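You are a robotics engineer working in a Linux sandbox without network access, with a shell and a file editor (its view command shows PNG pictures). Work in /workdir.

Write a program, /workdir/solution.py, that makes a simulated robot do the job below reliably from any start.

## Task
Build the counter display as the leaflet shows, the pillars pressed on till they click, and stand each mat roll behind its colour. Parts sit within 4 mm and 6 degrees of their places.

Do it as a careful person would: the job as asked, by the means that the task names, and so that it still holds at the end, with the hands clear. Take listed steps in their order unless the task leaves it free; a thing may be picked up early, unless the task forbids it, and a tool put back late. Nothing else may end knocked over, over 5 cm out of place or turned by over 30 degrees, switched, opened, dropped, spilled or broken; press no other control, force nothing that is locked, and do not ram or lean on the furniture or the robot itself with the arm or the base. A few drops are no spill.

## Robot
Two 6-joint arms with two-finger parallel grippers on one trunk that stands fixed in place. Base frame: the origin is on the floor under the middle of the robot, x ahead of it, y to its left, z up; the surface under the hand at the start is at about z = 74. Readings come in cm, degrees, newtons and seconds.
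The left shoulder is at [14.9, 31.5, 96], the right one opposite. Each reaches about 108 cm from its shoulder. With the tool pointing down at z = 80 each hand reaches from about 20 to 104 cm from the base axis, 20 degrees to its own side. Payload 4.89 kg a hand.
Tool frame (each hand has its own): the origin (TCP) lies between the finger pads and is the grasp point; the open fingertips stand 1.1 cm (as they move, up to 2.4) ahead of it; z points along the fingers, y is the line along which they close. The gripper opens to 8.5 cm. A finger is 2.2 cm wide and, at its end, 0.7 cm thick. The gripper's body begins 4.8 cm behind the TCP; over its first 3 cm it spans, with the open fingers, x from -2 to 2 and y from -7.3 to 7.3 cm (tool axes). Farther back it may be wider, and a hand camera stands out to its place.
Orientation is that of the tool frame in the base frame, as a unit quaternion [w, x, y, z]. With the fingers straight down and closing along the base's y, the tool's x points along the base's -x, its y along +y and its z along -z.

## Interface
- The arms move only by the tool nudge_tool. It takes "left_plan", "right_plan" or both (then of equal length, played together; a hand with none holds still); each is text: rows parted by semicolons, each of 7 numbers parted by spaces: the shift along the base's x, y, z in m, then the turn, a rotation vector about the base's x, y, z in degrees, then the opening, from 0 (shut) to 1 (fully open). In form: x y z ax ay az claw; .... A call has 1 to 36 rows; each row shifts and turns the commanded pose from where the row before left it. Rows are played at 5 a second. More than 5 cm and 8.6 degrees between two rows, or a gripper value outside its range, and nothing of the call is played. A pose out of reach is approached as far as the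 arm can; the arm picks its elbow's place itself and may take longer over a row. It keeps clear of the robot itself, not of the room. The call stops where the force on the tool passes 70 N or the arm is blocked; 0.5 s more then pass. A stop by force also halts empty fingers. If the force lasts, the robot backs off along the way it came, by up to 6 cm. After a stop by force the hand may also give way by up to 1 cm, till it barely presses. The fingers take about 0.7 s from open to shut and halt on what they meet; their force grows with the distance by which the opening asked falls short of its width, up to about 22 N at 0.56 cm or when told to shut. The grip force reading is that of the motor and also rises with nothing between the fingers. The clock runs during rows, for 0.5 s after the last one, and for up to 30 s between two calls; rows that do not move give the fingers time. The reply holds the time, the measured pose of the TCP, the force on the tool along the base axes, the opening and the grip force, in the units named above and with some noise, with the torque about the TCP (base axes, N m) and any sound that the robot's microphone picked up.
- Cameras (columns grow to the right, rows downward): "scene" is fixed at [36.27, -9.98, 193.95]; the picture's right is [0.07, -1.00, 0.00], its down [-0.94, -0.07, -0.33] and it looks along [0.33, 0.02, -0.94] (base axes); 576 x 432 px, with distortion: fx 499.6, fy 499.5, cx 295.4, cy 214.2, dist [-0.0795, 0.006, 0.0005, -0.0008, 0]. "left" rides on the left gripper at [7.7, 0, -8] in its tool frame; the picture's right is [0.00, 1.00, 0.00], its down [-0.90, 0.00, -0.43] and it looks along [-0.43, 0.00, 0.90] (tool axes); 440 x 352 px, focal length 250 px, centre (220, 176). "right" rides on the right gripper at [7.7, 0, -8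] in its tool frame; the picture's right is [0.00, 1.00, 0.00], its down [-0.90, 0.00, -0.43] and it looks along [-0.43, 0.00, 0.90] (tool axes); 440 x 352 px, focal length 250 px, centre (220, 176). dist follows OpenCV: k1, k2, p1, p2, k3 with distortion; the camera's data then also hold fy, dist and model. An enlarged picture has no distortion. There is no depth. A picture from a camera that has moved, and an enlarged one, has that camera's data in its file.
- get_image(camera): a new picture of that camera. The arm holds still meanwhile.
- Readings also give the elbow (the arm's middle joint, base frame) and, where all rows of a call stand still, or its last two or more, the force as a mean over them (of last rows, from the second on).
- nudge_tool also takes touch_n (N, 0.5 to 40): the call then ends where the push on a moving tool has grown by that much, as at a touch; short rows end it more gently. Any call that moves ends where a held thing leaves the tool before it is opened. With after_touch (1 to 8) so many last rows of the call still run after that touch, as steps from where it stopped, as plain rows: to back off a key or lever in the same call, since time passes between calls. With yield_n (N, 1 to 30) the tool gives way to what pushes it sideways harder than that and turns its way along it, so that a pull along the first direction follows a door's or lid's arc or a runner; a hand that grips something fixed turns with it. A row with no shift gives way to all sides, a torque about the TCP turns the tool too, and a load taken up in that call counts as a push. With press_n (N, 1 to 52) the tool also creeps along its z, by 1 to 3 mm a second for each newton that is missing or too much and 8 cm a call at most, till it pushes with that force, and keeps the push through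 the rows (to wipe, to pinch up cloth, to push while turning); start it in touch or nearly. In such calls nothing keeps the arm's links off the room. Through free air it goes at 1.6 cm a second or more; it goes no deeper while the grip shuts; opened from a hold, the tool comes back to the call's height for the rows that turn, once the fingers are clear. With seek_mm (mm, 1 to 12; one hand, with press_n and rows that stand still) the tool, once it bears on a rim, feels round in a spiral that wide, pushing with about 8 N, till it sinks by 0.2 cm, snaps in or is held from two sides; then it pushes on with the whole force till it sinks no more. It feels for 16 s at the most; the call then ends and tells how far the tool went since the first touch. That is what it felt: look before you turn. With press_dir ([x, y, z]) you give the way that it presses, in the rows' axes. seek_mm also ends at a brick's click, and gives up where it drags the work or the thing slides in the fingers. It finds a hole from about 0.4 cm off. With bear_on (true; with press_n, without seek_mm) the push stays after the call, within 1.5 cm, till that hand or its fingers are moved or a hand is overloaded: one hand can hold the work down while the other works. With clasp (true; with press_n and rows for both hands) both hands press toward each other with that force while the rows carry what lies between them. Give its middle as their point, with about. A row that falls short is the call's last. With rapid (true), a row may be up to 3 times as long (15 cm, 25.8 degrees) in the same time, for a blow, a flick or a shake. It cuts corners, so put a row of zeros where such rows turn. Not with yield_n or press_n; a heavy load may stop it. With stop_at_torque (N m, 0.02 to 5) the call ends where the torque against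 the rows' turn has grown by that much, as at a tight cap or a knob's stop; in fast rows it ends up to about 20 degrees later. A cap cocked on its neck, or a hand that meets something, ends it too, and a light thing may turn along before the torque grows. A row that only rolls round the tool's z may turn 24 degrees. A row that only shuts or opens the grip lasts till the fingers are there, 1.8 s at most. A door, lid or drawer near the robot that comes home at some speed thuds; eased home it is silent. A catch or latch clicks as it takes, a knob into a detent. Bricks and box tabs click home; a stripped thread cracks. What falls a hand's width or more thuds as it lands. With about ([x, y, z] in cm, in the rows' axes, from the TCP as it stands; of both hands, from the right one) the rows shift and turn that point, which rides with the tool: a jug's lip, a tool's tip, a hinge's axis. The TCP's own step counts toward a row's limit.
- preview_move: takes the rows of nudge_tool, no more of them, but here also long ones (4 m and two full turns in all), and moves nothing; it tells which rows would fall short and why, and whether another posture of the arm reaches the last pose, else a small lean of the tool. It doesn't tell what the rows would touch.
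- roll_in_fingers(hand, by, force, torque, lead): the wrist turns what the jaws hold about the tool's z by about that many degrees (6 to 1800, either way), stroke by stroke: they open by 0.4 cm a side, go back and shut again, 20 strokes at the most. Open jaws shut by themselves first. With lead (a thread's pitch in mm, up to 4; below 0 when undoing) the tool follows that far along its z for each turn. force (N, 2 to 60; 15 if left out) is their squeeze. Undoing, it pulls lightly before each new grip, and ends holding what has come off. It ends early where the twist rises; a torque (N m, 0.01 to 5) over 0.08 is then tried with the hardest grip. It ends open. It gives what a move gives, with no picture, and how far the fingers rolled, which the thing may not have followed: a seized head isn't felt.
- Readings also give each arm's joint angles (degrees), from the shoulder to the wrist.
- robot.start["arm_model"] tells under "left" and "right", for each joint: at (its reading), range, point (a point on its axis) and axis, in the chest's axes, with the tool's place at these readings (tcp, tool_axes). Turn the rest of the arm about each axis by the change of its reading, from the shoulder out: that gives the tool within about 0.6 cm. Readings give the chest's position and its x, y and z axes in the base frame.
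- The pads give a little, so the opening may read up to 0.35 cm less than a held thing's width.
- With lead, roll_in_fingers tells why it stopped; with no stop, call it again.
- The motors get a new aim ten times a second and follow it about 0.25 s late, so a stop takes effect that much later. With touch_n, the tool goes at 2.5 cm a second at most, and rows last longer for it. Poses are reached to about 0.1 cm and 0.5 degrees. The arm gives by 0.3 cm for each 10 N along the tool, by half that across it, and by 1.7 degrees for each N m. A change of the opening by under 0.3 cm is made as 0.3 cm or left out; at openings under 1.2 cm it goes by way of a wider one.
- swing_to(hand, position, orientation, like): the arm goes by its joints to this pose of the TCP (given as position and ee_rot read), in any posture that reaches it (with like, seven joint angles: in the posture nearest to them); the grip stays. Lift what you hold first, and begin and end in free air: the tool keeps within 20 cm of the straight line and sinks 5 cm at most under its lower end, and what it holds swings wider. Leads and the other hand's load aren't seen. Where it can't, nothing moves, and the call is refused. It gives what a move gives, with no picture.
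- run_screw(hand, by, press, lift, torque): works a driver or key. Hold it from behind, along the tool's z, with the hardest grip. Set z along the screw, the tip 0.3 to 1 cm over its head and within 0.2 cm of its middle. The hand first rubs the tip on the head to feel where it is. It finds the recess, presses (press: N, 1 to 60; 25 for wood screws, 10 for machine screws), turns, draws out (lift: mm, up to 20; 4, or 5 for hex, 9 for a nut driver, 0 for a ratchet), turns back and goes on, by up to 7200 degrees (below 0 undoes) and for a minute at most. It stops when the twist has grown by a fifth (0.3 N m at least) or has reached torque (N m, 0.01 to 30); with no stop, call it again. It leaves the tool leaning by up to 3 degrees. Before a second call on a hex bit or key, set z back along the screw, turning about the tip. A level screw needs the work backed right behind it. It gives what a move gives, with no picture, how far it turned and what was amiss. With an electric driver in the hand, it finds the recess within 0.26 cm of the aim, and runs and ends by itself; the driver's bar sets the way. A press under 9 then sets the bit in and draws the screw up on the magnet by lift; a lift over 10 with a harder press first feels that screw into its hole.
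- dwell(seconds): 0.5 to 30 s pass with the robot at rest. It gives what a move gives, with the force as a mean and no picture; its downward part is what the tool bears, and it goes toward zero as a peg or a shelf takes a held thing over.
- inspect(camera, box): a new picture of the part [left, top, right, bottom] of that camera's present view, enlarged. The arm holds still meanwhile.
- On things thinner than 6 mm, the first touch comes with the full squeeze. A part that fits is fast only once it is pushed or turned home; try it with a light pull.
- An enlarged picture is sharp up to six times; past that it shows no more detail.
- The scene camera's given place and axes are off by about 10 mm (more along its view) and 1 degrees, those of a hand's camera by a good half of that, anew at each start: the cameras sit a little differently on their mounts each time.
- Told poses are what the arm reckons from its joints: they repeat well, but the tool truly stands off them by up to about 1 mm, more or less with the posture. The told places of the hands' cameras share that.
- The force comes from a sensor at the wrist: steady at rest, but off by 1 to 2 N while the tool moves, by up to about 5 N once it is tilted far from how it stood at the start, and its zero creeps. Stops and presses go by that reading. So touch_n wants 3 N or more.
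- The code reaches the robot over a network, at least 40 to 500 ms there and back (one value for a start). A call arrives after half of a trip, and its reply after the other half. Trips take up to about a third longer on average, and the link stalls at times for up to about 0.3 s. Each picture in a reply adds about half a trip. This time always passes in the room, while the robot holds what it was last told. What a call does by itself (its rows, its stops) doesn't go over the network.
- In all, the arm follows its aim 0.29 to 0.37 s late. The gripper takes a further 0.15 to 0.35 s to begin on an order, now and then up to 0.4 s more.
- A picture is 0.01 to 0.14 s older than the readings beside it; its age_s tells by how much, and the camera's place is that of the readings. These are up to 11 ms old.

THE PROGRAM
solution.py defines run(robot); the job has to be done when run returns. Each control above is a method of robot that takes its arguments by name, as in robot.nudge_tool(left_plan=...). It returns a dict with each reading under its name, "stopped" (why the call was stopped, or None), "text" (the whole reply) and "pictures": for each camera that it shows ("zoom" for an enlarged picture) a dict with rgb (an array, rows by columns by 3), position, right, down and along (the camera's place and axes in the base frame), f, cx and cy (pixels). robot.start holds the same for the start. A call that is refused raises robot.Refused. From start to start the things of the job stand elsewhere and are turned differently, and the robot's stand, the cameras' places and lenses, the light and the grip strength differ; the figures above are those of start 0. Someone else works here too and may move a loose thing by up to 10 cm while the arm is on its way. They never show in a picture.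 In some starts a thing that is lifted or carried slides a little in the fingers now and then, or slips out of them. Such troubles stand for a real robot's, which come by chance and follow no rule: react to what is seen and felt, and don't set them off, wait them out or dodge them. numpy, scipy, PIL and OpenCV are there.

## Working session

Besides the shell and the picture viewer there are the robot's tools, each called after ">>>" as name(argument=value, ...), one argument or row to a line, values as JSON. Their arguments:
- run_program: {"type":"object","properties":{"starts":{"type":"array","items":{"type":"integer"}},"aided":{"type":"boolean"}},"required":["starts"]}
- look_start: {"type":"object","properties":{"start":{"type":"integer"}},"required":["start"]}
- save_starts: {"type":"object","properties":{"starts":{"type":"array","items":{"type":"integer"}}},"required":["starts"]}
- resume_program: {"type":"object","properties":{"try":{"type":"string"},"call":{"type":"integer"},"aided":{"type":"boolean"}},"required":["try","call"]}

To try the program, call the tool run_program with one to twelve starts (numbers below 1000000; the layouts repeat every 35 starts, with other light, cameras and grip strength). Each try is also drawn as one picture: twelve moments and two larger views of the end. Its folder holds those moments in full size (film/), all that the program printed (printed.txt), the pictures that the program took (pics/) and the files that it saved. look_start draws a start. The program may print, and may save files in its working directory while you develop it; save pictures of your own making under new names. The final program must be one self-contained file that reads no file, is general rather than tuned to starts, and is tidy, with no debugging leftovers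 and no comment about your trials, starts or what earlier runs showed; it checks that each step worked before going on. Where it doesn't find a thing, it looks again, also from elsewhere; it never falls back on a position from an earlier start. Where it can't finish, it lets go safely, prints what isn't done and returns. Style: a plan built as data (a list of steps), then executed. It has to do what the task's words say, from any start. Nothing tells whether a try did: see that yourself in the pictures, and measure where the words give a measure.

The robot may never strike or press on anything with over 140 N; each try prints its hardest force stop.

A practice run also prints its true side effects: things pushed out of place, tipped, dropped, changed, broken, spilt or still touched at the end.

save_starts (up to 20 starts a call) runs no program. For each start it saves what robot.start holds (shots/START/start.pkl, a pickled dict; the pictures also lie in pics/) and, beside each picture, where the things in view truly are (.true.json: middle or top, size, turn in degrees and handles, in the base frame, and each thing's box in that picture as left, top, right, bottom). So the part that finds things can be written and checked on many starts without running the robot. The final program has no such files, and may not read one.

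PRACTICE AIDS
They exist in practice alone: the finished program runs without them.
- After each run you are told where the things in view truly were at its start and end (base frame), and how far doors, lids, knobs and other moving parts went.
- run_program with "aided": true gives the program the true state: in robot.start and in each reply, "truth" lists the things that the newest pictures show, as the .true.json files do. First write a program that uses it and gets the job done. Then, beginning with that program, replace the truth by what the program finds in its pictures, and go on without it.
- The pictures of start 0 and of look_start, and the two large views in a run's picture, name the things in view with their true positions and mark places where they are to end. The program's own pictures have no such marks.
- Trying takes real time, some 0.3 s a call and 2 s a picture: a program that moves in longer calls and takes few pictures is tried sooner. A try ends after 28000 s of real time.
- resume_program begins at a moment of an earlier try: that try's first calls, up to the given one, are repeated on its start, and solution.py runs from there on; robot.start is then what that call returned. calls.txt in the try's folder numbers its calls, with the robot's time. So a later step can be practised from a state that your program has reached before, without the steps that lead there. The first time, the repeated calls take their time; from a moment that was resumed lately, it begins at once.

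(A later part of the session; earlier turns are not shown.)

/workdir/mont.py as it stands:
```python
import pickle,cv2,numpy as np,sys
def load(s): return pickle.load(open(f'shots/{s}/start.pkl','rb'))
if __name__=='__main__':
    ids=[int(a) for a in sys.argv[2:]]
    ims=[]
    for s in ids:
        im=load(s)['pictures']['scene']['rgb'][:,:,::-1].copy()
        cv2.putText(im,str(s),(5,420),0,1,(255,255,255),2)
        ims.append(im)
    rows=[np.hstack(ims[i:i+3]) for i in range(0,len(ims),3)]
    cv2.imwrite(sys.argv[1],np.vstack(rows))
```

View /workdir/v/m0.png

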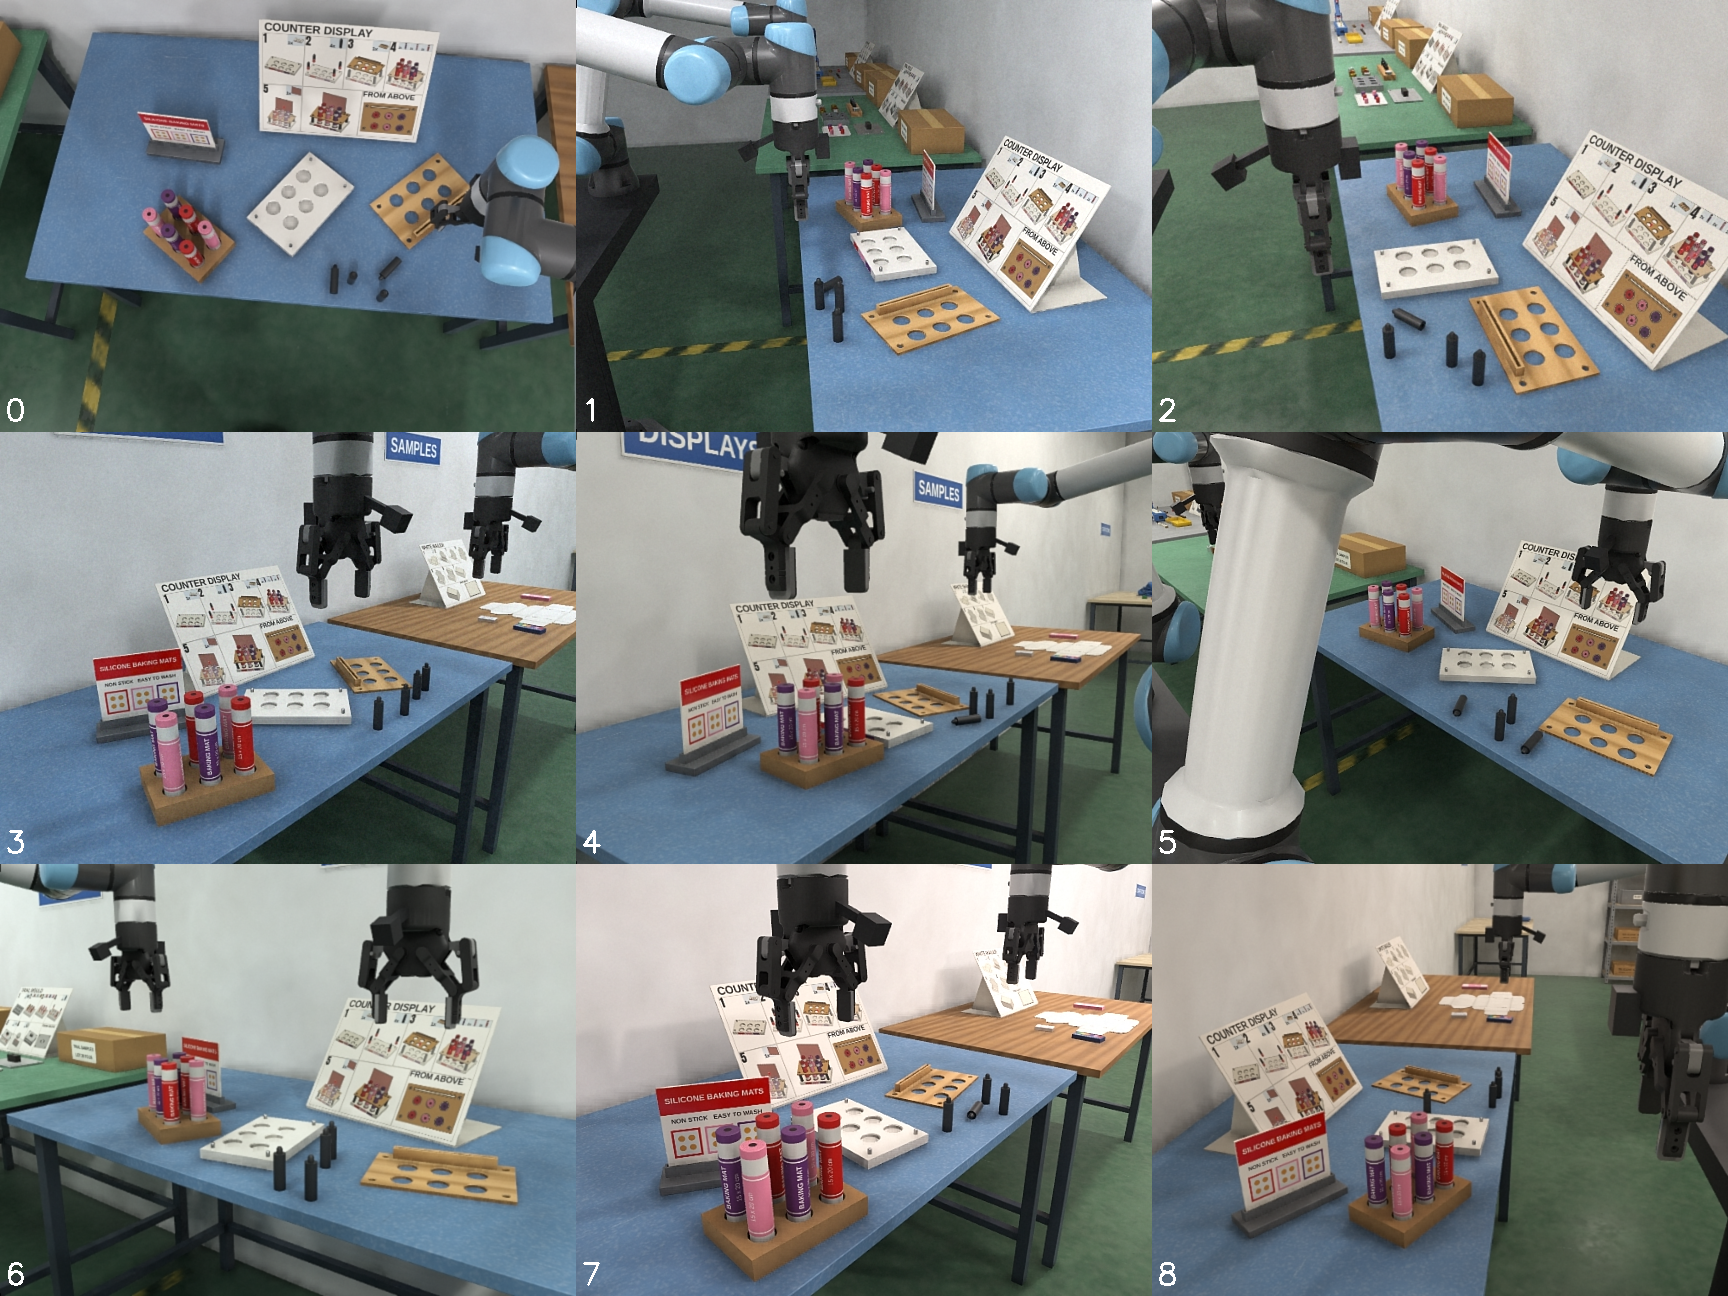

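View /workdir/v/m1.png

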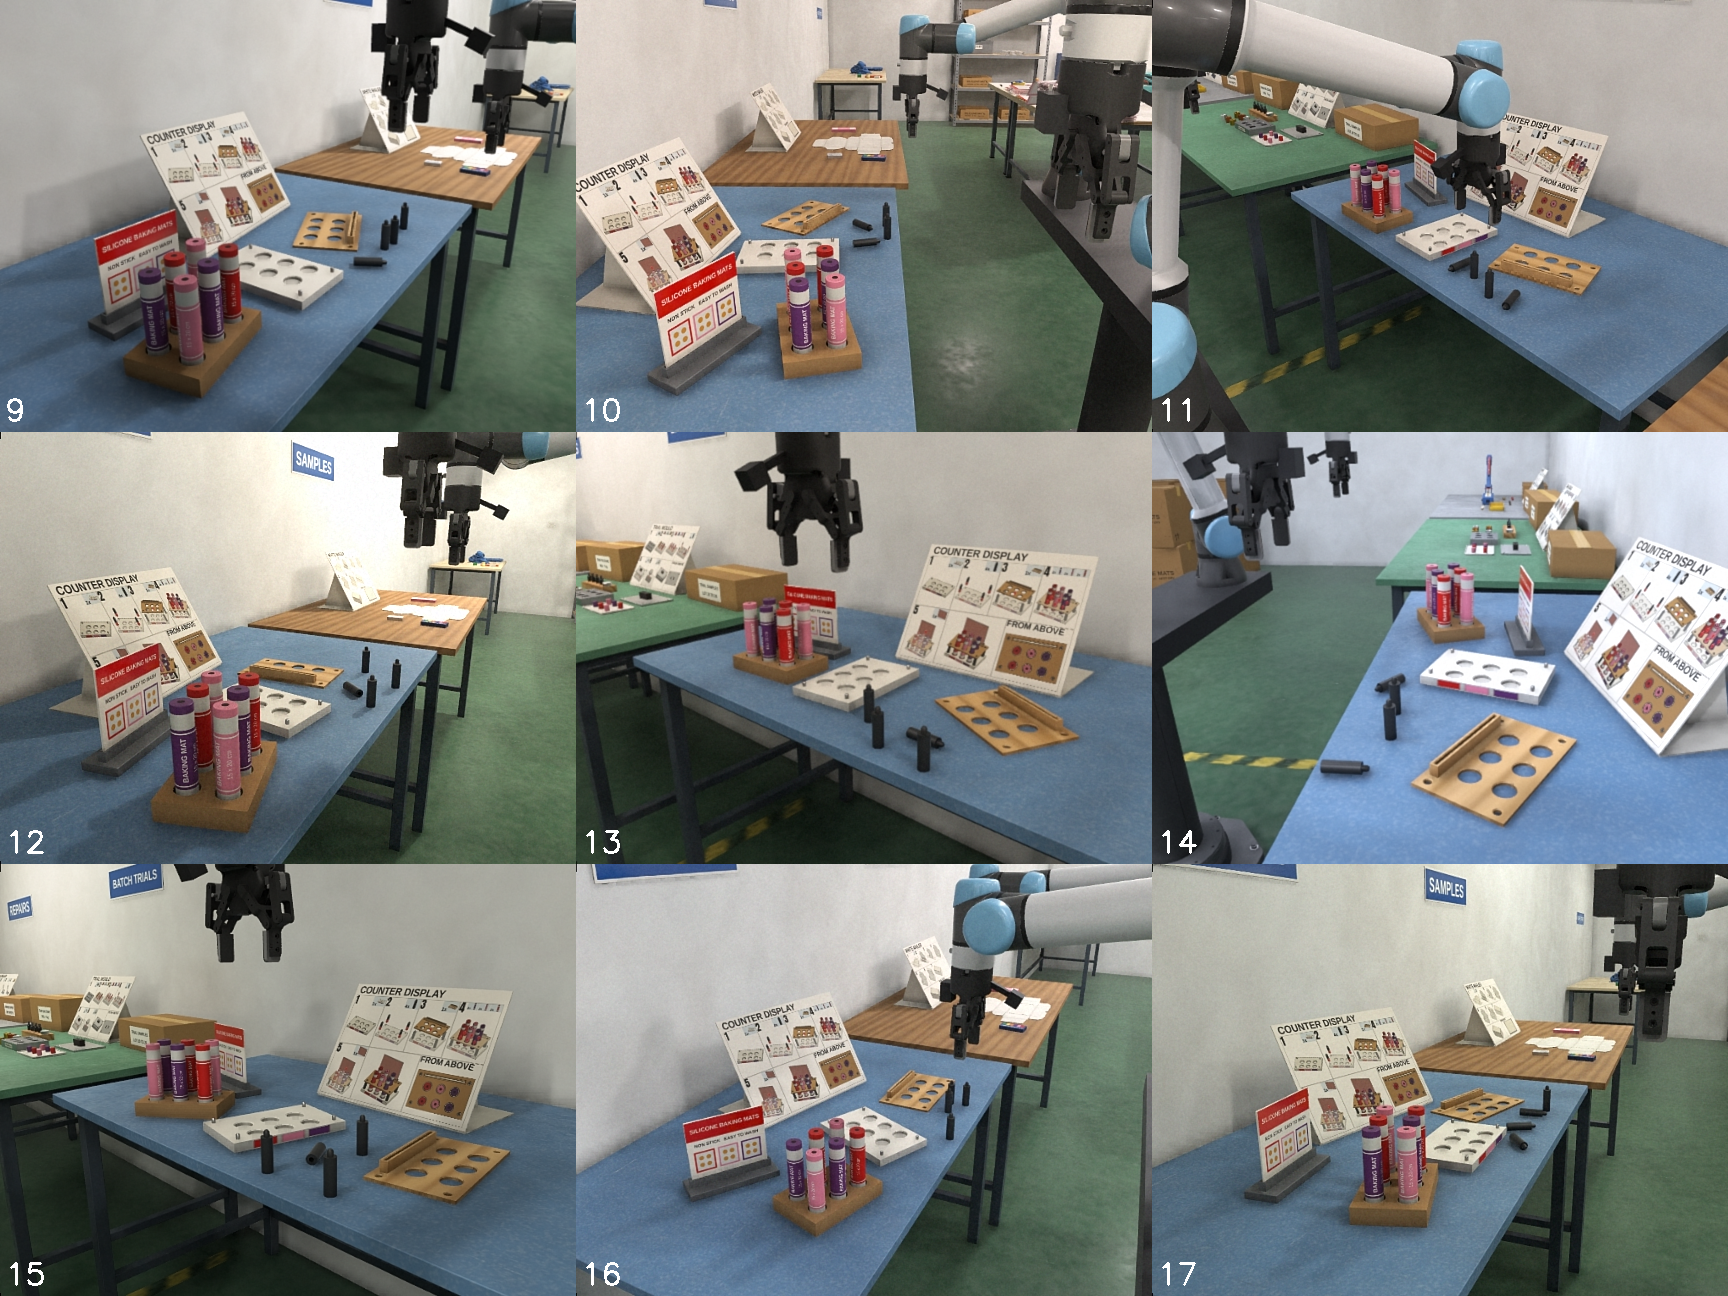

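```bash
cd /workdir; cat > tab.py <<'E'
import json,sys,glob
from mont import load
for s in map(int,sys.argv[1:]):
    d=load(s)
    th={}
    for c in ['scene','left','right']:
        for t in json.load(open(f'shots/{s}/pics/000_{c}.true.json'))['things']:
            th[(t['name'],tuple(t['centre']))]=t
    print('==',s,'L',d['left_position'],d['left_ee_rot'],'R',d['right_position'],d['right_ee_rot'],'chest',d['chest position'],'scene',d['pictures']['scene']['position'],d['pictures']['scene']['f'],d['pictures']['left']['f'],d['pictures']['left']['rgb'].shape, d['pictures']['left'].get('dist'))
    for n in ['display base','hole deck','header card','pillar','mat roll']:
        print('  ',n,[(t['centre'],t['yaw'],t['tilt']) for t in th.values() if t['name']==n], set(tuple(t['size']) for t in th.values() if t['name']==n))
    o=[t for t in th.values() if t['name'] not in ['display base','hole deck','header card','pillar','mat roll']]
    if o: print(o)
E
python3 tab.py $(seq 0 19)
```

```text
== 0 L [43.13, 55.85, 111.97] [0.0, 0.0, 1.0, 0.001] R [69.35, -38.29, 105.72] [0.0, 0.0, 1.0, -0.001] chest [-0.01, 0.01, 96.02] scene [ 36.27  -9.98 193.95] 499.6 250.5 (352, 440, 3) None
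   display base [([83.1, -6.9, 75.5], 144.0, 0)] {(24.0, 15.0, 3.0)}
   hole deck [([87.0, -38.2, 75.3], 133.0, 0)] {(24.0, 15.0, 2.6)}
   header card [([96.4, 25.0, 83.1], -93.0, 0)] {(17.0, 0.4, 15.0)}
   pillar [([64.3, -16.5, 75.0], 0.0, 90), ([64.4, -20.5, 77.5], -96.0, 0), ([67.8, -29.6, 75.0], 140.0, 90), ([60.7, -27.8, 77.5], -93.0, 0)] {(2.0, 2.0, 7.1)}
   mat roll [([73.5, 18.1, 82.1], 25.0, 0), ([65.4, 16.7, 82.1], 75.0, 0), ([72.1, 26.2, 82.1], -125.0, 0), ([70.2, 13.3, 82.1], 125.0, 0), ([76.9, 22.8, 82.1], -75.0, 0), ([68.8, 21.4, 82.1], -25.0, 0)] {(3.2, 3.2, 15.0)}
== 1 L [64.58, 21.91, 105.36] [0.0, 0.0, 1.0, 0.0] R [63.38, -38.54, 101.73] [0.001, 0.0, 1.0, -0.001] chest [0.0, 0.01, 96.01] scene [  62.72 -125.83  135.19] 543.2 250.5 (352, 440, 3) None
   display base [([85.3, -6.6, 75.5], -83.0, 0)] {(24.0, 15.0, 3.0)}
   hole deck [([88.1, -35.9, 75.3], 19.0, 0)] {(24.0, 15.0, 2.6)}
   header card [([102.0, 22.4, 83.1], -93.0, 0)] {(17.0, 0.4, 15.0)}
   pillar [([68.6, -20.8, 75.0], -139.0, 90), ([66.2, -28.1, 77.5], -81.0, 0), ([70.2, -30.1, 77.5], -71.0, 0), ([68.9, -40.1, 77.5], -72.0, 0)] {(2.0, 2.0, 7.1)}
   mat roll [([86.0, 19.9, 82.1], 76.0, 0), ([82.1, 12.7, 82.1], 126.0, 0), ([78.8, 23.9, 82.1], -74.0, 0), ([87.6, 14.3, 82.1], 176.0, 0), ([84.4, 25.5, 82.1], -24.0, 0), ([80.5, 18.3, 82.1], 26.0, 0)] {(3.2, 3.2, 15.0)}
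[{'name': 'roll holder', 'centre': [83.2, 19.1, 75.6], 'size': [19.0, 12.8, 3.2], 'yaw': -74.0, 'tilt': 0, 'foot_top_z': [74.0, 77.2]}]
== 2 L [40.35, 58.06, 108.99] [0.0, 0.0, 1.0, 0.001] R [58.16, -36.36, 105.5] [0.001, 0.0, 1.0, -0.002] chest [0.0, 0.01, 96.01] scene [ 59.01 -84.96 134.87] 486.2 250.5 (352, 440, 3) None
   display base [([79.9, -3.4, 75.5], 177.0, 0)] {(24.0, 15.0, 3.0)}
   hole deck [([91.8, -26.8, 75.3], 91.0, 0)] {(24.0, 15.0, 2.6)}
   header card [([104.3, 24.0, 83.1], -92.0, 0)] {(17.0, 0.4, 15.0)}
   pillar [([71.2, -17.7, 75.0], 129.0, 90), ([76.4, -29.7, 77.5], -123.0, 0), ([79.4, -34.6, 77.5], -92.0, 0), ([66.7, -25.1, 77.5], -90.0, 0)] {(2.0, 2.0, 7.1)}
   mat roll [([86.6, 26.5, 82.1], 70.0, 0), ([81.8, 19.8, 82.1], 120.0, 0), ([79.9, 31.2, 82.1], -80.0, 0), ([87.5, 20.8, 82.1], 170.0, 0), ([85.6, 32.2, 82.1], -30.0, 0), ([80.8, 25.5, 82.1], 20.0, 0)] {(3.2, 3.2, 15.0)}
== 3 L [54.25, 14.12, 106.71] [0.0, 0.0, 1.0, 0.0] R [54.37, -35.17, 104.54] [0.0, 0.0, 1.0, 0.0] chest [0.02, -0.0, 96.0] scene [ 15.76  62.24 118.73] 463.7 250.5 (352, 440, 3) None
   display base [([82.8, -5.4, 75.5], 42.0, 0)] {(24.0, 15.0, 3.0)}
   hole deck [([83.9, -34.5, 75.3], -36.0, 0)] {(24.0, 15.0, 2.6)}
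   header card [([99.6, 22.1, 83.1], -114.0, 0)] {(17.0, 0.4, 15.0)}
   pillar [([64.0, -10.4, 77.5], -86.0, 0), ([63.5, -19.8, 77.5], -69.0, 0), ([66.0, -29.1, 77.5], -64.0, 0), ([67.0, -35.0, 77.5], -80.0, 0)] {(2.0, 2.0, 7.1)}
   mat roll [([75.5, 25.1, 82.1], 42.0, 0), ([68.2, 21.3, 82.1], 92.0, 0), ([71.7, 32.4, 82.1], -108.0, 0), ([73.7, 19.6, 82.1], 142.0, 0), ([77.2, 30.6, 82.1], -58.0, 0), ([70.0, 26.8, 82.1], -8.0, 0)] {(3.2, 3.2, 15.0)}
[{'name': 'roll holder', 'centre': [72.7, 26.0, 75.6], 'size': [19.0, 12.8, 3.2], 'yaw': -108.0, 'tilt': 0, 'foot_top_z': [74.0, 77.2]}]
== 4 L [42.69, 54.52, 109.31] [0.0, -0.001, 1.0, 0.0] R [68.7, -38.34, 103.7] [0.0, 0.0, 1.0, -0.001] chest [-0.0, -0.01, 96.0] scene [ 14.03  88.44 111.31] 543.2 250.5 (352, 440, 3) None
   display base [([81.2, -7.6, 75.5], 172.0, 0)] {(24.0, 15.0, 3.0)}
   hole deck [([83.1, -33.5, 75.3], 152.0, 0)] {(24.0, 15.0, 2.6)}
   header card [([96.1, 23.0, 83.1], -79.0, 0)] {(17.0, 0.4, 15.0)}
   pillar [([64.6, -22.0, 75.0], 55.0, 90), ([66.0, -29.6, 77.5], -113.0, 0), ([61.8, -29.6, 77.5], -99.0, 0), ([62.1, -44.0, 77.5], -89.0, 0)] {(2.0, 2.0, 7.1)}
   mat roll [([78.9, 14.4, 82.1], 51.0, 0), ([72.2, 9.6, 82.1], 101.0, 0), ([74.1, 21.0, 82.1], -99.0, 0), ([77.9, 8.7, 82.1], 151.0, 0), ([79.8, 20.1, 82.1], -49.0, 0), ([73.2, 15.3, 82.1], 1.0, 0)] {(3.2, 3.2, 15.0)}
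== 5 L [40.07, 60.9, 105.12] [0.0, -0.001, 1.0, 0.0] R [69.35, -31.82, 104.75] [0.0, 0.0, 1.0, -0.001] chest [-0.0, 0.0, 96.01] scene [  0.85 -60.91 131.32] 446.2 250.5 (352, 440, 3) None
   display base [([82.7, 4.9, 75.5], 132.0, 0)] {(24.0, 15.0, 3.0)}
   hole deck [([79.1, -31.3, 75.3], -82.0, 0)] {(24.0, 15.0, 2.6)}
   header card [([99.1, 34.1, 83.1], -110.0, 0)] {(17.0, 0.4, 15.0)}
   pillar [([63.4, -3.7, 75.0], -150.0, 90), ([68.3, -14.4, 77.5], -74.0, 0), ([64.2, -22.7, 75.0], -171.0, 90), ([61.9, -16.4, 77.5], -110.0, 0)] {(2.0, 2.0, 7.1)}
   mat roll [([81.0, 37.3, 82.1], 71.0, 0), ([76.4, 30.6, 82.1], 121.0, 0), ([74.3, 42.0, 82.1], -79.0, 0), ([82.1, 31.6, 82.1], 171.0, 0), ([80.0, 43.0, 82.1], -29.0, 0), ([75.3, 36.3, 82.1], 21.0, 0)] {(3.2, 3.2, 15.0)}
== 6 L [64.14, 8.24, 101.65] [0.001, 0.001, 1.0, 0.0] R [61.14, -48.27, 102.56] [0.0, -0.001, 1.0, 0.0] chest [0.0, -0.01, 95.99] scene [  0.82 -75.67 107.96] 543.2 250.5 (352, 440, 3) None
   display base [([77.9, -10.8, 75.5], -168.0, 0)] {(24.0, 15.0, 3.0)}
   hole deck [([81.7, -45.1, 75.3], -74.0, 0)] {(24.0, 15.0, 2.6)}
   header card [([93.6, 23.4, 83.1], -101.0, 0)] {(17.0, 0.4, 15.0)}
   pillar [([62.5, -26.0, 77.5], -106.0, 0), ([79.1, -25.0, 77.5], -78.0, 0), ([74.7, -26.6, 77.5], -94.0, 0), ([62.2, -32.1, 77.5], -124.0, 0)] {(2.0, 2.0, 7.1)}
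   mat roll [([78.0, 11.0, 82.1], 35.0, 0), ([70.3, 8.2, 82.1], 85.0, 0), ([75.1, 18.7, 82.1], -115.0, 0), ([75.6, 5.8, 82.1], 135.0, 0), ([80.4, 16.3, 82.1], -65.0, 0), ([72.7, 13.4, 82.1], -15.0, 0)] {(3.2, 3.2, 15.0)}
[{'name': 'roll holder', 'centre': [75.4, 12.2, 75.6], 'size': [19.0, 12.8, 3.2], 'yaw': -115.0, 'tilt': 0, 'foot_top_z': [74.0, 77.2]}, {'name': 'card holder', 'centre': [93.6, 23.4, 75.7], 'size': [20.0, 7.0, 3.4], 'yaw': -101.0, 'tilt': 0, 'foot_top_z': [74.0, 77.4]}]
== 7 L [67.59, 23.26, 103.6] [0.0, 0.0, 1.0, 0.0] R [66.01, -31.33, 103.38] [0.0, 0.0, 1.0, 0.0] chest [0.0, -0.01, 96.0] scene [ 28.47  61.91 114.71] 469.7 250.5 (352, 440, 3) None
   display base [([84.8, -2.2, 75.5], -9.0, 0)] {(24.0, 15.0, 3.0)}
   hole deck [([87.3, -34.3, 75.3], -81.0, 0)] {(24.0, 15.0, 2.6)}
   header card [([91.3, 23.5, 83.1], -123.0, 0)] {(17.0, 0.4, 15.0)}
   pillar [([71.9, -14.8, 77.5], -72.0, 0), ([71.2, -24.9, 75.0], 103.0, 90), ([66.7, -29.6, 77.5], -90.0, 0), ([72.4, -32.6, 77.5], -102.0, 0)] {(2.0, 2.0, 7.1)}
   mat roll [([76.2, 25.1, 82.1], 55.0, 0), ([69.9, 19.9, 82.1], 105.0, 0), ([71.0, 31.4, 82.1], -95.0, 0), ([75.7, 19.4, 82.1], 155.0, 0), ([76.7, 30.9, 82.1], -45.0, 0), ([70.4, 25.6, 82.1], 5.0, 0)] {(3.2, 3.2, 15.0)}
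[{'name': 'roll holder', 'centre': [73.3, 25.4, 75.6], 'size': [19.0, 12.8, 3.2], 'yaw': -95.0, 'tilt': 0, 'foot_top_z': [74.0, 77.2]}, {'name': 'card holder', 'centre': [91.3, 23.5, 75.7], 'size': [20.0, 7.0, 3.4], 'yaw': -123.0, 'tilt': 0, 'foot_top_z': [74.0, 77.4]}]
== 8 L [41.63, 56.13, 110.09] [0.0, 0.0, 1.0, 0.0] R [60.66, -35.85, 105.8] [0.001, -0.001, 1.0, -0.002] chest [-0.01, -0.01, 96.0] scene [ 54.   101.53 131.32] 537.3 250.5 (352, 440, 3) None
   display base [([74.4, -6.4, 75.5], -2.0, 0)] {(24.0, 15.0, 3.0)}
   hole deck [([83.0, -35.9, 75.3], 159.0, 0)] {(24.0, 15.0, 2.6)}
   header card [([94.5, 25.2, 83.1], -126.0, 0)] {(17.0, 0.4, 15.0)}
   pillar [([77.8, -17.5, 77.5], -110.0, 0), ([62.2, -24.7, 77.5], -94.0, 0), ([61.6, -35.5, 77.5], -106.0, 0), ([61.2, -31.1, 77.5], -100.0, 0)] {(2.0, 2.0, 7.1)}
   mat roll [([75.4, 20.4, 82.1], 32.0, 0), ([67.6, 18.0, 82.1], 82.0, 0), ([73.0, 28.2, 82.1], -118.0, 0), ([72.7, 15.3, 82.1], 132.0, 0), ([78.1, 25.5, 82.1], -68.0, 0), ([70.3, 23.1, 82.1], -18.0, 0)] {(3.2, 3.2, 15.0)}
== 9 L [61.69, 25.21, 109.59] [0.0, 0.0, 1.0, 0.0] R [57.57, -17.37, 99.64] [0.0, 0.0, 1.0, 0.0] chest [-0.01, -0.01, 96.0] scene [ 40.92  85.62 117.66] 484.5 250.5 (352, 440, 3) None
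   display base [([91.1, 15.3, 75.5], -2.0, 0)] {(24.0, 15.0, 3.0)}
   hole deck [([93.8, -13.7, 75.3], 112.0, 0)] {(24.0, 15.0, 2.6)}
   header card [([103.1, 37.5, 83.1], -91.0, 0)] {(17.0, 0.4, 15.0)}
   pillar [([76.8, -0.3, 75.0], -152.0, 90), ([77.7, -10.6, 77.5], -127.0, 0), ([77.2, -14.8, 77.5], -77.0, 0), ([78.6, -25.3, 77.5], -66.0, 0)] {(2.0, 2.0, 7.1)}
   mat roll [([89.9, 42.2, 82.1], 71.0, 0), ([85.3, 35.4, 82.1], 121.0, 0), ([83.1, 46.8, 82.1], -79.0, 0), ([91.0, 36.5, 82.1], 171.0, 0), ([88.8, 47.9, 82.1], -29.0, 0), ([84.2, 41.1, 82.1], 21.0, 0)] {(3.2, 3.2, 15.0)}
== 10 L [43.1, 57.07, 109.74] [-0.001, 0.0, 1.0, 0.0] R [54.9, -32.82, 100.52] [0.0, 0.0, 1.0, 0.0] chest [-0.0, -0.01, 96.02] scene [ 64.01 104.82 128.03] 504.2 250.5 (352, 440, 3) None
   display base [([85.3, -6.1, 75.5], 5.0, 0)] {(24.0, 15.0, 3.0)}
   hole deck [([84.9, -34.7, 75.3], 62.0, 0)] {(24.0, 15.0, 2.6)}
   header card [([92.9, 32.9, 83.1], -119.0, 0)] {(17.0, 0.4, 15.0)}
   pillar [([66.7, -14.5, 75.0], -165.0, 90), ([61.3, -19.5, 77.5], -73.0, 0), ([67.9, -26.1, 75.0], 134.0, 90), ([61.6, -28.4, 77.5], -84.0, 0)] {(2.0, 2.0, 7.1)}
   mat roll [([77.6, 28.5, 82.1], 74.0, 0), ([73.4, 21.5, 82.1], 124.0, 0), ([70.5, 32.8, 82.1], -76.0, 0), ([79.0, 22.9, 82.1], 174.0, 0), ([76.2, 34.2, 82.1], -26.0, 0), ([71.9, 27.1, 82.1], 24.0, 0)] {(3.2, 3.2, 15.0)}
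== 11 L [40.37, 58.24, 107.26] [-0.001, 0.001, 1.0, -0.001] R [63.37, -37.85, 101.06] [0.001, 0.0, 1.0, -0.001] chest [0.01, -0.01, 96.0] scene [   3.   -104.65  139.67] 543.2 250.5 (352, 440, 3) None
   display base [([86.7, -0.5, 75.5], 1.0, 0)] {(24.0, 15.0, 3.0)}
   hole deck [([94.9, -28.9, 75.3], 108.0, 0)] {(24.0, 15.0, 2.6)}
   header card [([102.0, 29.6, 83.1], -103.0, 0)] {(17.0, 0.4, 15.0)}
   pillar [([78.4, -15.6, 75.0], -178.0, 90), ([78.5, -20.9, 77.5], -81.0, 0), ([75.3, -29.5, 77.5], -82.0, 0), ([76.7, -35.0, 75.0], -158.0, 90)] {(2.0, 2.0, 7.1)}
   mat roll [([82.2, 23.8, 82.1], 61.0, 0), ([76.6, 17.8, 82.1], 111.0, 0), ([76.3, 29.4, 82.1], -89.0, 0), ([82.4, 18.0, 82.1], 161.0, 0), ([82.1, 29.6, 82.1], -39.0, 0), ([76.4, 23.6, 82.1], 11.0, 0)] {(3.2, 3.2, 15.0)}
== 12 L [54.56, 13.06, 109.77] [0.0, -0.001, 1.0, 0.0] R [54.65, -26.77, 105.07] [0.0, 0.0, 1.0, 0.0] chest [-0.0, -0.01, 96.0] scene [ 41.31  76.41 111.41] 443.7 250.5 (352, 440, 3) None
   display base [([86.7, 2.4, 75.5], -7.0, 0)] {(24.0, 15.0, 3.0)}
   hole deck [([93.1, -22.7, 75.3], 3.0, 0)] {(24.0, 15.0, 2.6)}
   header card [([97.8, 26.2, 83.1], -79.0, 0)] {(17.0, 0.4, 15.0)}
   pillar [([67.6, -10.9, 77.5], -108.0, 0), ([74.2, -16.7, 75.0], -41.0, 90), ([66.0, -25.1, 77.5], -90.0, 0), ([76.3, -32.8, 77.5], -99.0, 0)] {(2.0, 2.0, 7.1)}
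   mat roll [([79.8, 30.5, 82.1], 79.0, 0), ([76.2, 23.1, 82.1], 129.0, 0), ([72.5, 34.1, 82.1], -71.0, 0), ([81.7, 25.0, 82.1], 179.0, 0), ([78.0, 36.0, 82.1], -21.0, 0), ([74.3, 28.6, 82.1], 29.0, 0)] {(3.2, 3.2, 15.0)}
[{'name': 'roll holder', 'centre': [77.1, 29.6, 75.6], 'size': [19.0, 12.8, 3.2], 'yaw': -71.0, 'tilt': 0, 'foot_top_z': [74.0, 77.2]}]
== 13 L [40.63, 59.95, 107.96] [0.0, -0.001, 1.0, 0.0] R [52.19, -20.46, 106.55] [0.0, 0.0, 1.0, 0.0] chest [0.01, 0.01, 95.99] scene [  9.31 -71.05 115.47] 543.2 250.5 (352, 440, 3) None
   display base [([85.5, 5.1, 75.5], -176.0, 0)] {(24.0, 15.0, 3.0)}
   hole deck [([89.8, -26.6, 75.3], -117.0, 0)] {(24.0, 15.0, 2.6)}
   header card [([96.4, 32.2, 83.1], -82.0, 0)] {(17.0, 0.4, 15.0)}
   pillar [([73.9, -8.7, 77.5], -78.0, 0), ([67.6, -16.6, 77.5], -103.0, 0), ([73.3, -22.1, 75.0], -92.0, 90), ([66.4, -26.8, 77.5], -65.0, 0)] {(2.0, 2.0, 7.1)}
   mat roll [([84.8, 27.3, 82.1], 63.0, 0), ([79.3, 21.2, 82.1], 113.0, 0), ([78.7, 32.7, 82.1], -87.0, 0), ([85.1, 21.5, 82.1], 163.0, 0), ([84.4, 33.1, 82.1], -37.0, 0), ([79.0, 27.0, 82.1], 13.0, 0)] {(3.2, 3.2, 15.0)}
== 14 L [42.36, 54.72, 105.2] [0.0, 0.002, 1.0, 0.002] R [59.53, -39.71, 107.17] [0.0, 0.0, 1.0, -0.001] chest [-0.02, -0.01, 95.99] scene [  88.31 -104.35  119.12] 513.8 250.5 (352, 440, 3) None
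   display base [([88.9, -9.0, 75.5], -18.0, 0)] {(24.0, 15.0, 3.0)}
   hole deck [([90.8, -38.5, 75.3], 60.0, 0)] {(24.0, 15.0, 2.6)}
   header card [([96.9, 13.7, 83.1], -84.0, 0)] {(17.0, 0.4, 15.0)}
   pillar [([69.4, -14.7, 75.0], -126.0, 90), ([73.0, -32.6, 77.5], -122.0, 0), ([72.4, -24.4, 77.5], -118.0, 0), ([68.2, -42.8, 75.0], 1.0, 90)] {(2.0, 2.0, 7.1)}
   mat roll [([81.0, 21.5, 82.1], 81.0, 0), ([77.6, 14.0, 82.1], 131.0, 0), ([73.5, 24.9, 82.1], -69.0, 0), ([83.0, 16.1, 82.1], -179.0, 0), ([79.0, 26.9, 82.1], -19.0, 0), ([75.6, 19.5, 82.1], 31.0, 0)] {(3.2, 3.2, 15.0)}
== 15 L [43.03, 54.73, 109.63] [0.0, 0.0, 1.0, 0.0] R [59.64, -32.04, 108.39] [0.0, 0.0, 1.0, 0.0] chest [-0.03, 0.0, 95.98] scene [ 14.2  -87.24 108.7 ] 543.2 250.5 (352, 440, 3) None
   display base [([82.6, -10.2, 75.5], -14.0, 0)] {(24.0, 15.0, 3.0)}
   hole deck [([88.9, -43.9, 75.3], 7.0, 0)] {(24.0, 15.0, 2.6)}
   header card [([98.2, 23.8, 83.1], -102.0, 0)] {(17.0, 0.4, 15.0)}
   pillar [([77.9, -26.4, 75.0], 29.0, 90), ([68.0, -24.9, 77.5], -100.0, 0), ([68.5, -38.0, 77.5], -72.0, 0), ([84.6, -30.9, 77.5], -71.0, 0)] {(2.0, 2.0, 7.1)}
   mat roll [([81.5, 17.3, 82.1], 94.0, 0), ([80.0, 9.2, 82.1], 144.0, 0), ([73.5, 18.8, 82.1], -56.0, 0), ([84.8, 12.5, 82.1], -166.0, 0), ([78.2, 22.1, 82.1], -6.0, 0), ([76.7, 14.0, 82.1], 44.0, 0)] {(3.2, 3.2, 15.0)}
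== 16 L [52.34, 19.96, 107.15] [0.001, 0.0, 1.0, -0.001] R [64.78, -31.94, 108.64] [0.0, 0.0, 1.0, 0.0] chest [-0.0, 0.0, 96.01] scene [ 26.2  116.61 141.1 ] 543.2 250.5 (352, 440, 3) None
   display base [([79.1, 6.1, 75.5], -25.0, 0)] {(24.0, 15.0, 3.0)}
   hole deck [([78.6, -25.3, 75.3], -91.0, 0)] {(24.0, 15.0, 2.6)}
   header card [([98.6, 36.9, 83.1], -123.0, 0)] {(17.0, 0.4, 15.0)}
   pillar [([61.2, -1.8, 77.5], -89.0, 0), ([66.3, -16.0, 77.5], -125.0, 0), ([63.2, -22.3, 77.5], -76.0, 0), ([67.4, -21.6, 77.5], -70.0, 0)] {(2.0, 2.0, 7.1)}
   mat roll [([78.3, 33.5, 82.1], 44.0, 0), ([71.1, 29.6, 82.1], 94.0, 0), ([74.4, 40.7, 82.1], -106.0, 0), ([76.6, 27.9, 82.1], 144.0, 0), ([79.9, 39.1, 82.1], -56.0, 0), ([72.7, 35.1, 82.1], -6.0, 0)] {(3.2, 3.2, 15.0)}
[{'name': 'roll holder', 'centre': [75.5, 34.3, 75.6], 'size': [19.0, 12.8, 3.2], 'yaw': -106.0, 'tilt': 0, 'foot_top_z': [74.0, 77.2]}]
== 17 L [41.56, 58.32, 112.71] [0.0, 0.0, 1.0, 0.0] R [50.02, -25.26, 103.75] [0.0, 0.0, 1.0, 0.0] chest [0.01, -0.02, 96.01] scene [ 40.61 106.11 118.44] 543.2 250.5 (352, 440, 3) None
   display base [([82.0, 0.0, 75.5], -90.0, 0)] {(24.0, 15.0, 3.0)}
   hole deck [([87.9, -30.6, 75.3], -106.0, 0)] {(24.0, 15.0, 2.6)}
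   header card [([106.9, 27.5, 83.1], -84.0, 0)] {(17.0, 0.4, 15.0)}
   pillar [([69.7, -5.8, 75.0], 129.0, 90), ([72.1, -16.5, 75.0], -152.0, 90), ([71.9, -28.2, 75.0], -175.0, 90), ([69.7, -34.0, 77.5], -81.0, 0)] {(2.0, 2.0, 7.1)}
   mat roll [([85.9, 28.3, 82.1], 78.0, 0), ([82.1, 21.0, 82.1], 128.0, 0), ([78.6, 32.1, 82.1], -72.0, 0), ([87.7, 22.8, 82.1], 178.0, 0), ([84.1, 33.8, 82.1], -22.0, 0), ([80.4, 26.5, 82.1], 28.0, 0)] {(3.2, 3.2, 15.0)}
== 18 L [43.09, 55.78, 106.04] [0.001, 0.001, 1.0, 0.001] R [54.51, -30.27, 102.2] [0.0, 0.001, 1.0, 0.0] chest [-0.01, 0.02, 96.0] scene [  41.53 -100.68  108.6 ] 543.2 250.5 (352, 440, 3) None
   display base [([87.5, -4.7, 75.5], 84.0, 0)] {(24.0, 15.0, 3.0)}
   hole deck [([96.2, -39.1, 75.3], -108.0, 0)] {(24.0, 15.0, 2.6)}
   header card [([104.0, 26.7, 83.1], -84.0, 0)] {(17.0, 0.4, 15.0)}
   pillar [([82.8, -20.6, 77.5], -105.0, 0), ([72.5, -23.8, 77.5], -97.0, 0), ([78.4, -32.8, 77.5], -83.0, 0), ([73.2, -39.3, 77.5], -116.0, 0)] {(2.0, 2.0, 7.1)}
   mat roll [([83.2, 23.2, 82.1], 30.0, 0), ([75.3, 21.1, 82.1], 80.0, 0), ([81.1, 31.1, 82.1], -120.0, 0), ([80.3, 18.2, 82.1], 130.0, 0), ([86.1, 28.2, 82.1], -70.0, 0), ([78.2, 26.1, 82.1], -20.0, 0)] {(3.2, 3.2, 15.0)}
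== 19 L [54.81, 11.62, 105.14] [0.001, 0.0, 1.0, -0.001] R [62.85, -43.14, 100.82] [0.0, 0.0, 1.0, 0.0] chest [-0.01, -0.01, 95.99] scene [-12.79 -88.05 138.47] 543.2 250.5 (352, 440, 3) None
   display base [([77.9, -12.9, 75.5], -177.0, 0)] {(24.0, 15.0, 3.0)}
   hole deck [([83.8, -40.3, 75.3], -161.0, 0)] {(24.0, 15.0, 2.6)}
   header card [([94.5, 11.4, 83.1], -87.0, 0)] {(17.0, 0.4, 15.0)}
   pillar [([63.9, -26.4, 77.5], -97.0, 0), ([67.0, -32.8, 77.5], -105.0, 0), ([73.7, -25.2, 77.5], -101.0, 0), ([66.1, -46.1, 77.5], -56.0, 0)] {(2.0, 2.0, 7.1)}
   mat roll [([76.1, 13.1, 82.1], 46.0, 0), ([69.1, 8.9, 82.1], 96.0, 0), ([71.9, 20.1, 82.1], -104.0, 0), ([74.7, 7.4, 82.1], 146.0, 0), ([77.6, 18.7, 82.1], -54.0, 0), ([70.5, 14.5, 82.1], -4.0, 0)] {(3.2, 3.2, 15.0)}
[{'name': 'roll holder', 'centre': [73.3, 13.8, 75.6], 'size': [19.0, 12.8, 3.2], 'yaw': -104.0, 'tilt': 0, 'foot_top_z': [74.0, 77.2]}]
```

>>> look_start(
  start=14,
)

```text
clock: 0.0
left_position: [42.36, 54.72, 105.2]
left_ee_rot: [0.0, 0.002, 1.0, 0.002]
left_wrist_force: [0.0, 0.0, 0.0]
left_torque: [0.0, 0.0, 0.0]
left_finger_gap: 8.53
left_grasp_force: 0.1
left_joint angles: [-39.5, -17.0, 0.0, 117.7, 100.8, 90.2, -39.7]
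left_elbow: [-3.21, 33.49, 136.59]
right_position: [59.53, -39.71, 107.17]
right_ee_rot: [0.0, 0.0, 1.0, -0.001]
right_wrist_force: [0.0, 0.0, 0.0]
right_torque: [0.0, 0.0, 0.0]
right_finger_gap: 8.53
right_grasp_force: 0.0
right_joint angles: [-12.0, 4.4, 0.0, 95.9, 100.4, 90.1, -12.0]
right_elbow: [9.39, -42.0, 138.41]
chest position: [-0.02, -0.01, 95.99]
chest axes: [[1.0, 0.0, 0.0], [0.0, 1.0, 0.0], [0.0, 0.0, 1.0]]
pictures: runs/002_start14/pics/000_scene.png, runs/002_start14/pics/000_right.png, runs/002_start14/pics/000_left.png
```

View /workdir/runs/002_start14/pics/000_scene.png

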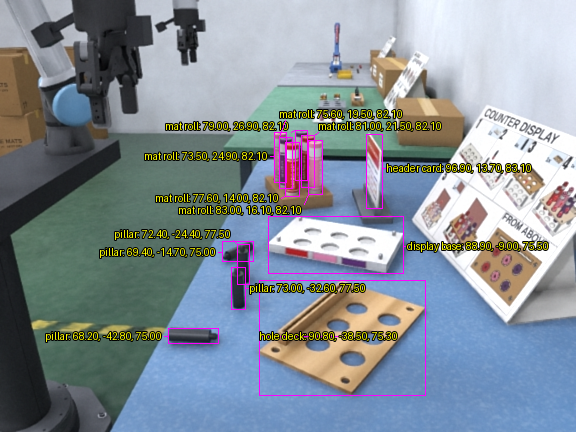

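>>> save_starts(
  starts=[20,21,22,23,24],
)

```text
shots/20: start.pkl, pics/000_scene.true.json, pics/000_right.true.json, pics/000_left.true.json
shots/21: start.pkl, pics/000_scene.true.json, pics/000_right.true.json, pics/000_left.true.json
shots/22: start.pkl, pics/000_scene.true.json, pics/000_right.true.json, pics/000_left.true.json
shots/23: start.pkl, pics/000_scene.true.json, pics/000_right.true.json, pics/000_left.true.json
shots/24: start.pkl, pics/000_scene.true.json, pics/000_right.true.json, pics/000_left.true.json
```

```bash
cd /workdir; cat > lib0.py <<'E'
import numpy as np, cv2, pickle
from scipy.spatial.transform import Rotation as Rot

def R_of(q): return Rot.from_quat([q[1],q[2],q[3],q[0]]).as_matrix()
def q_of(R):
    x,y,z,w=Rot.from_matrix(R).as_quat(); return [w,x,y,z]
DOWN=np.array([[-1,0,0],[0,1,0],[0,0,-1.]])
def rz(a): return Rot.from_euler('z',a,degrees=True).as_matrix()
def ry(a): return Rot.from_euler('y',a,degrees=True).as_matrix()
def rx(a): return Rot.from_euler('x',a,degrees=True).as_matrix()
class Arm:
    def __init__(s,robot,side):
        s.r=robot; s.side=side; s.last=robot.start; s.open=1.0
    @property
    def p(s): return np.array(s.last[s.side+'_position'],float)
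    @property
    def R(s): return R_of(s.last[s.side+'_ee_rot'])
    def rows(s,p,R,op=None,step=4.0,astep=8.0,n=1):
        op=s.open if op is None else op
        d=np.array(p,float)-s.p; rv=Rot.from_matrix(R@s.R.T).as_rotvec(degrees=True)
        n=int(max(n,np.ceil(np.linalg.norm(d)/step),np.ceil(np.linalg.norm(rv)/astep)))
        return [list(d/n/100)+list(rv/n)+[op]]*n
    def play(s,rows,**k):
        for i in range(0,len(rows),36):
            t='; '.join(' '.join(f'{v:.5f}' for v in r) for r in rows[i:i+36])
            s.last=s.r.nudge_tool(**{s.side+'_plan':t},**k)
            if s.last['stopped']: print('STOP',s.last['stopped']); break
        s.open=rows[-1][6]
        return s.last
    def go(s,p,R=None,op=None,step=4.0,n=1,**k):
        return s.play(s.rows(p,s.R if R is None else R,op,step,n=n),**k)
E
cat > mk.sh <<'E'
#!/bin/bash
cat lib0.py $1 > solution.py
E
chmod +x mk.sh
cat > e1.py <<'E'
def run(robot):
    R=Arm(robot,'right'); L=Arm(robot,'left')
    r=R.go([80,-25,105],ry(-35)@DOWN)
    print(r['text']); print(r.keys(), r['pictures'].keys())
    r=R.go([88,-22,98],ry(-35)@DOWN)
    r=robot.get_image(camera='right'); print(r['text']); print(r.keys())
    for b in [[0,0,440,352],[60,40,220,168],[220,40,380,168],[60,168,220,296],[220,168,380,296]]:
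        r=robot.inspect(camera='right',box=b); print(r['text']); print({k:(v if k!='rgb' else v.shape) for k,v in r['pictures']['zoom'].items()})
    for b in [[255,15,350,85],[345,20,440,90],[255,75,350,145],[345,80,440,150]]:
        r=robot.inspect(camera='scene',box=b); print({k:(v if k!='rgb' else v.shape) for k,v in r['pictures']['zoom'].items()})
E
./mk.sh e1.py
```

```text
(no output)
```

>>> run_program(
  starts=[0],
  aided=true,
)

```text
start 0: the program ran to its end; ended at 7 s after 12 calls; force stops 0; side effects: none; picture: runs/004_start0/film.png
truly, at the start (base frame, cm): display base middle [83.1, -6.9, 75.5], turned 144.0 degrees; mat roll middle [73.5, 18.1, 82.1], turned 25.0 degrees; mat roll middle [65.4, 16.7, 82.1], turned 75.0 degrees; header card middle [96.4, 25.0, 83.1], turned -93.0 degrees; mat roll middle [72.1, 26.2, 82.1], turned -125.0 degrees; mat roll middle [70.2, 13.3, 82.1], turned 125.0 degrees; hole deck middle [87.0, -38.2, 75.3], turned 133.0 degrees; mat roll middle [76.9, 22.8, 82.1], turned -75.0 degrees; mat roll middle [68.8, 21.4, 82.1], turned -25.0 degrees; pillar middle [64.3, -16.5, 75.0], turned 0.0 degrees; pillar middle [64.4, -20.5, 77.5], turned -96.0 degrees; pillar middle [67.8, -29.6, 75.0], turned 140.0 degrees; pillar middle [60.7, -27.8, 77.5], turned -93.0 degrees
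truly, at the end (base frame, cm): display base middle [83.1, -6.9, 75.5], turned 144.0 degrees; mat roll middle [73.5, 18.1, 82.1], turned 25.0 degrees; mat roll middle [65.4, 16.7, 82.1], turned 75.0 degrees; header card middle [96.4, 25.0, 83.1], turned -93.0 degrees; mat roll middle [72.1, 26.2, 82.1], turned -125.0 degrees; mat roll middle [70.2, 13.3, 82.1], turned 125.0 degrees; hole deck middle [87.0, -38.2, 75.3], turned 133.0 degrees; mat roll middle [76.9, 22.8, 82.1], turned -75.0 degrees; mat roll middle [68.8, 21.4, 82.1], turned -25.0 degrees; pillar middle [64.3, -16.5, 75.0], turned 0.0 degrees; pillar middle [64.4, -20.5, 77.5], turned -96.0 degrees; pillar middle [67.8, -29.6, 75.0], turned 140.0 degrees; pillar middle [60.7, -27.8, 77.5], turned -93.0 degrees; leaflet middle [112.8, -15.0, 87.3], turned -90.0 degrees
y of its own
{'position': array([ 77.15, -21.98, 100.2 ]), 'right': array([-6.2e-03,  1.0e+00, -7.0e-04]), 'down': array([0.4919, 0.0037, 0.8707]), 'along': array([ 0.8706,  0.0051, -0.4919]), 'f': 250.5, 'cx': 220.0, 'cy': 176.0, 'age_s': 0.117, 'rgb': (352, 440, 3)}
2.75 times; it has an f, cx and cy of its own
{'position': array([ 77.15, -21.98, 100.19]), 'right': array([-6.3e-03,  1.0e+00, -7.0e-04]), 'down': array([0.4919, 0.0037, 0.8707]), 'along': array([ 0.8706,  0.0052, -0.4919]), 'f': 688.8, 'cx': 440.0, 'cy': 374.0, 'age_s': 0.102, 'rgb': (352, 440, 3)}
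2.75 times; it has an f, cx and cy of its own
{'position': array([ 77.15, -21.98, 100.2 ]), 'right': array([-6.2e-03,  1.0e+00, -8.0e-04]), 'down': array([0.4919, 0.0037, 0.8707]), 'along': array([ 0.8706,  0.0051, -0.4919]), 'f': 688.8, 'cx': 0.0, 'cy': 374.0, 'age_s': 0.1, 'rgb': (352, 440, 3)}
2.75 times; it has an f, cx and cy of its own
{'position': array([ 77.15, -21.98, 100.2 ]), 'right': array([-6.2e-03,  1.0e+00, -8.0e-04]), 'down': array([0.4919, 0.0037, 0.8707]), 'along': array([ 0.8706,  0.0051, -0.4919]), 'f': 688.8, 'cx': 440.0, 'cy': 22.0, 'age_s': 0.108, 'rgb': (352, 440, 3)}
2.75 times; it has an f, cx and cy of its own
{'position': array([ 77.15, -21.98, 100.2 ]), 'right': array([-6.2e-03,  1.0e+00, -7.0e-04]), 'down': array([0.4919, 0.0037, 0.8707]), 'along': array([ 0.8706,  0.0051, -0.4919]), 'f': 688.8, 'cx': 0.0, 'cy': 22.0, 'age_s': 0.106, 'rgb': (352, 440, 3)}
{'position': array([ 36.27,  -9.98, 193.95]), 'right': array([ 0.0721, -0.9974,  0.    ]), 'down': array([-0.9405, -0.068 , -0.3329]), 'along': array([ 0.3321,  0.024 , -0.943 ]), 'f': 2985.5, 'cx': 244.3, 'cy': 1210.1, 'age_s': 0.11, 'rgb': (435, 576, 3)}
{'position': array([ 36.27,  -9.98, 193.95]), 'right': array([ 0.0721, -0.9974,  0.    ]), 'down': array([-0.9405, -0.068 , -0.3329]), 'along': array([ 0.3321,  0.024 , -0.943 ]), 'f': 2943.6, 'cx': -294.2, 'cy': 1169.8, 'age_s': 0.108, 'rgb': (435, 576, 3)}
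{'position': array([ 36.27,  -9.98, 193.95]), 'right': array([ 0.0721, -0.9974,  0.    ]), 'down': array([-0.9405, -0.068 , -0.3329]), 'along': array([ 0.3321,  0.024 , -0.943 ]), 'f': 3007.0, 'cx': 244.5, 'cy': 848.5, 'age_s': 0.113, 'rgb': (435, 576, 3)}
{'position': array([ 36.27,  -9.98, 193.95]), 'right': array([ 0.0721, -0.9974,  0.    ]), 'down': array([-0.9405, -0.068 , -0.3329]), 'along': array([ 0.3321,  0.024 , -0.943 ]), 'f': 2969.7, 'cx': -295.8, 'cy': 813.2, 'age_s': 0.098, 'rgb': (435, 576, 3)}
```

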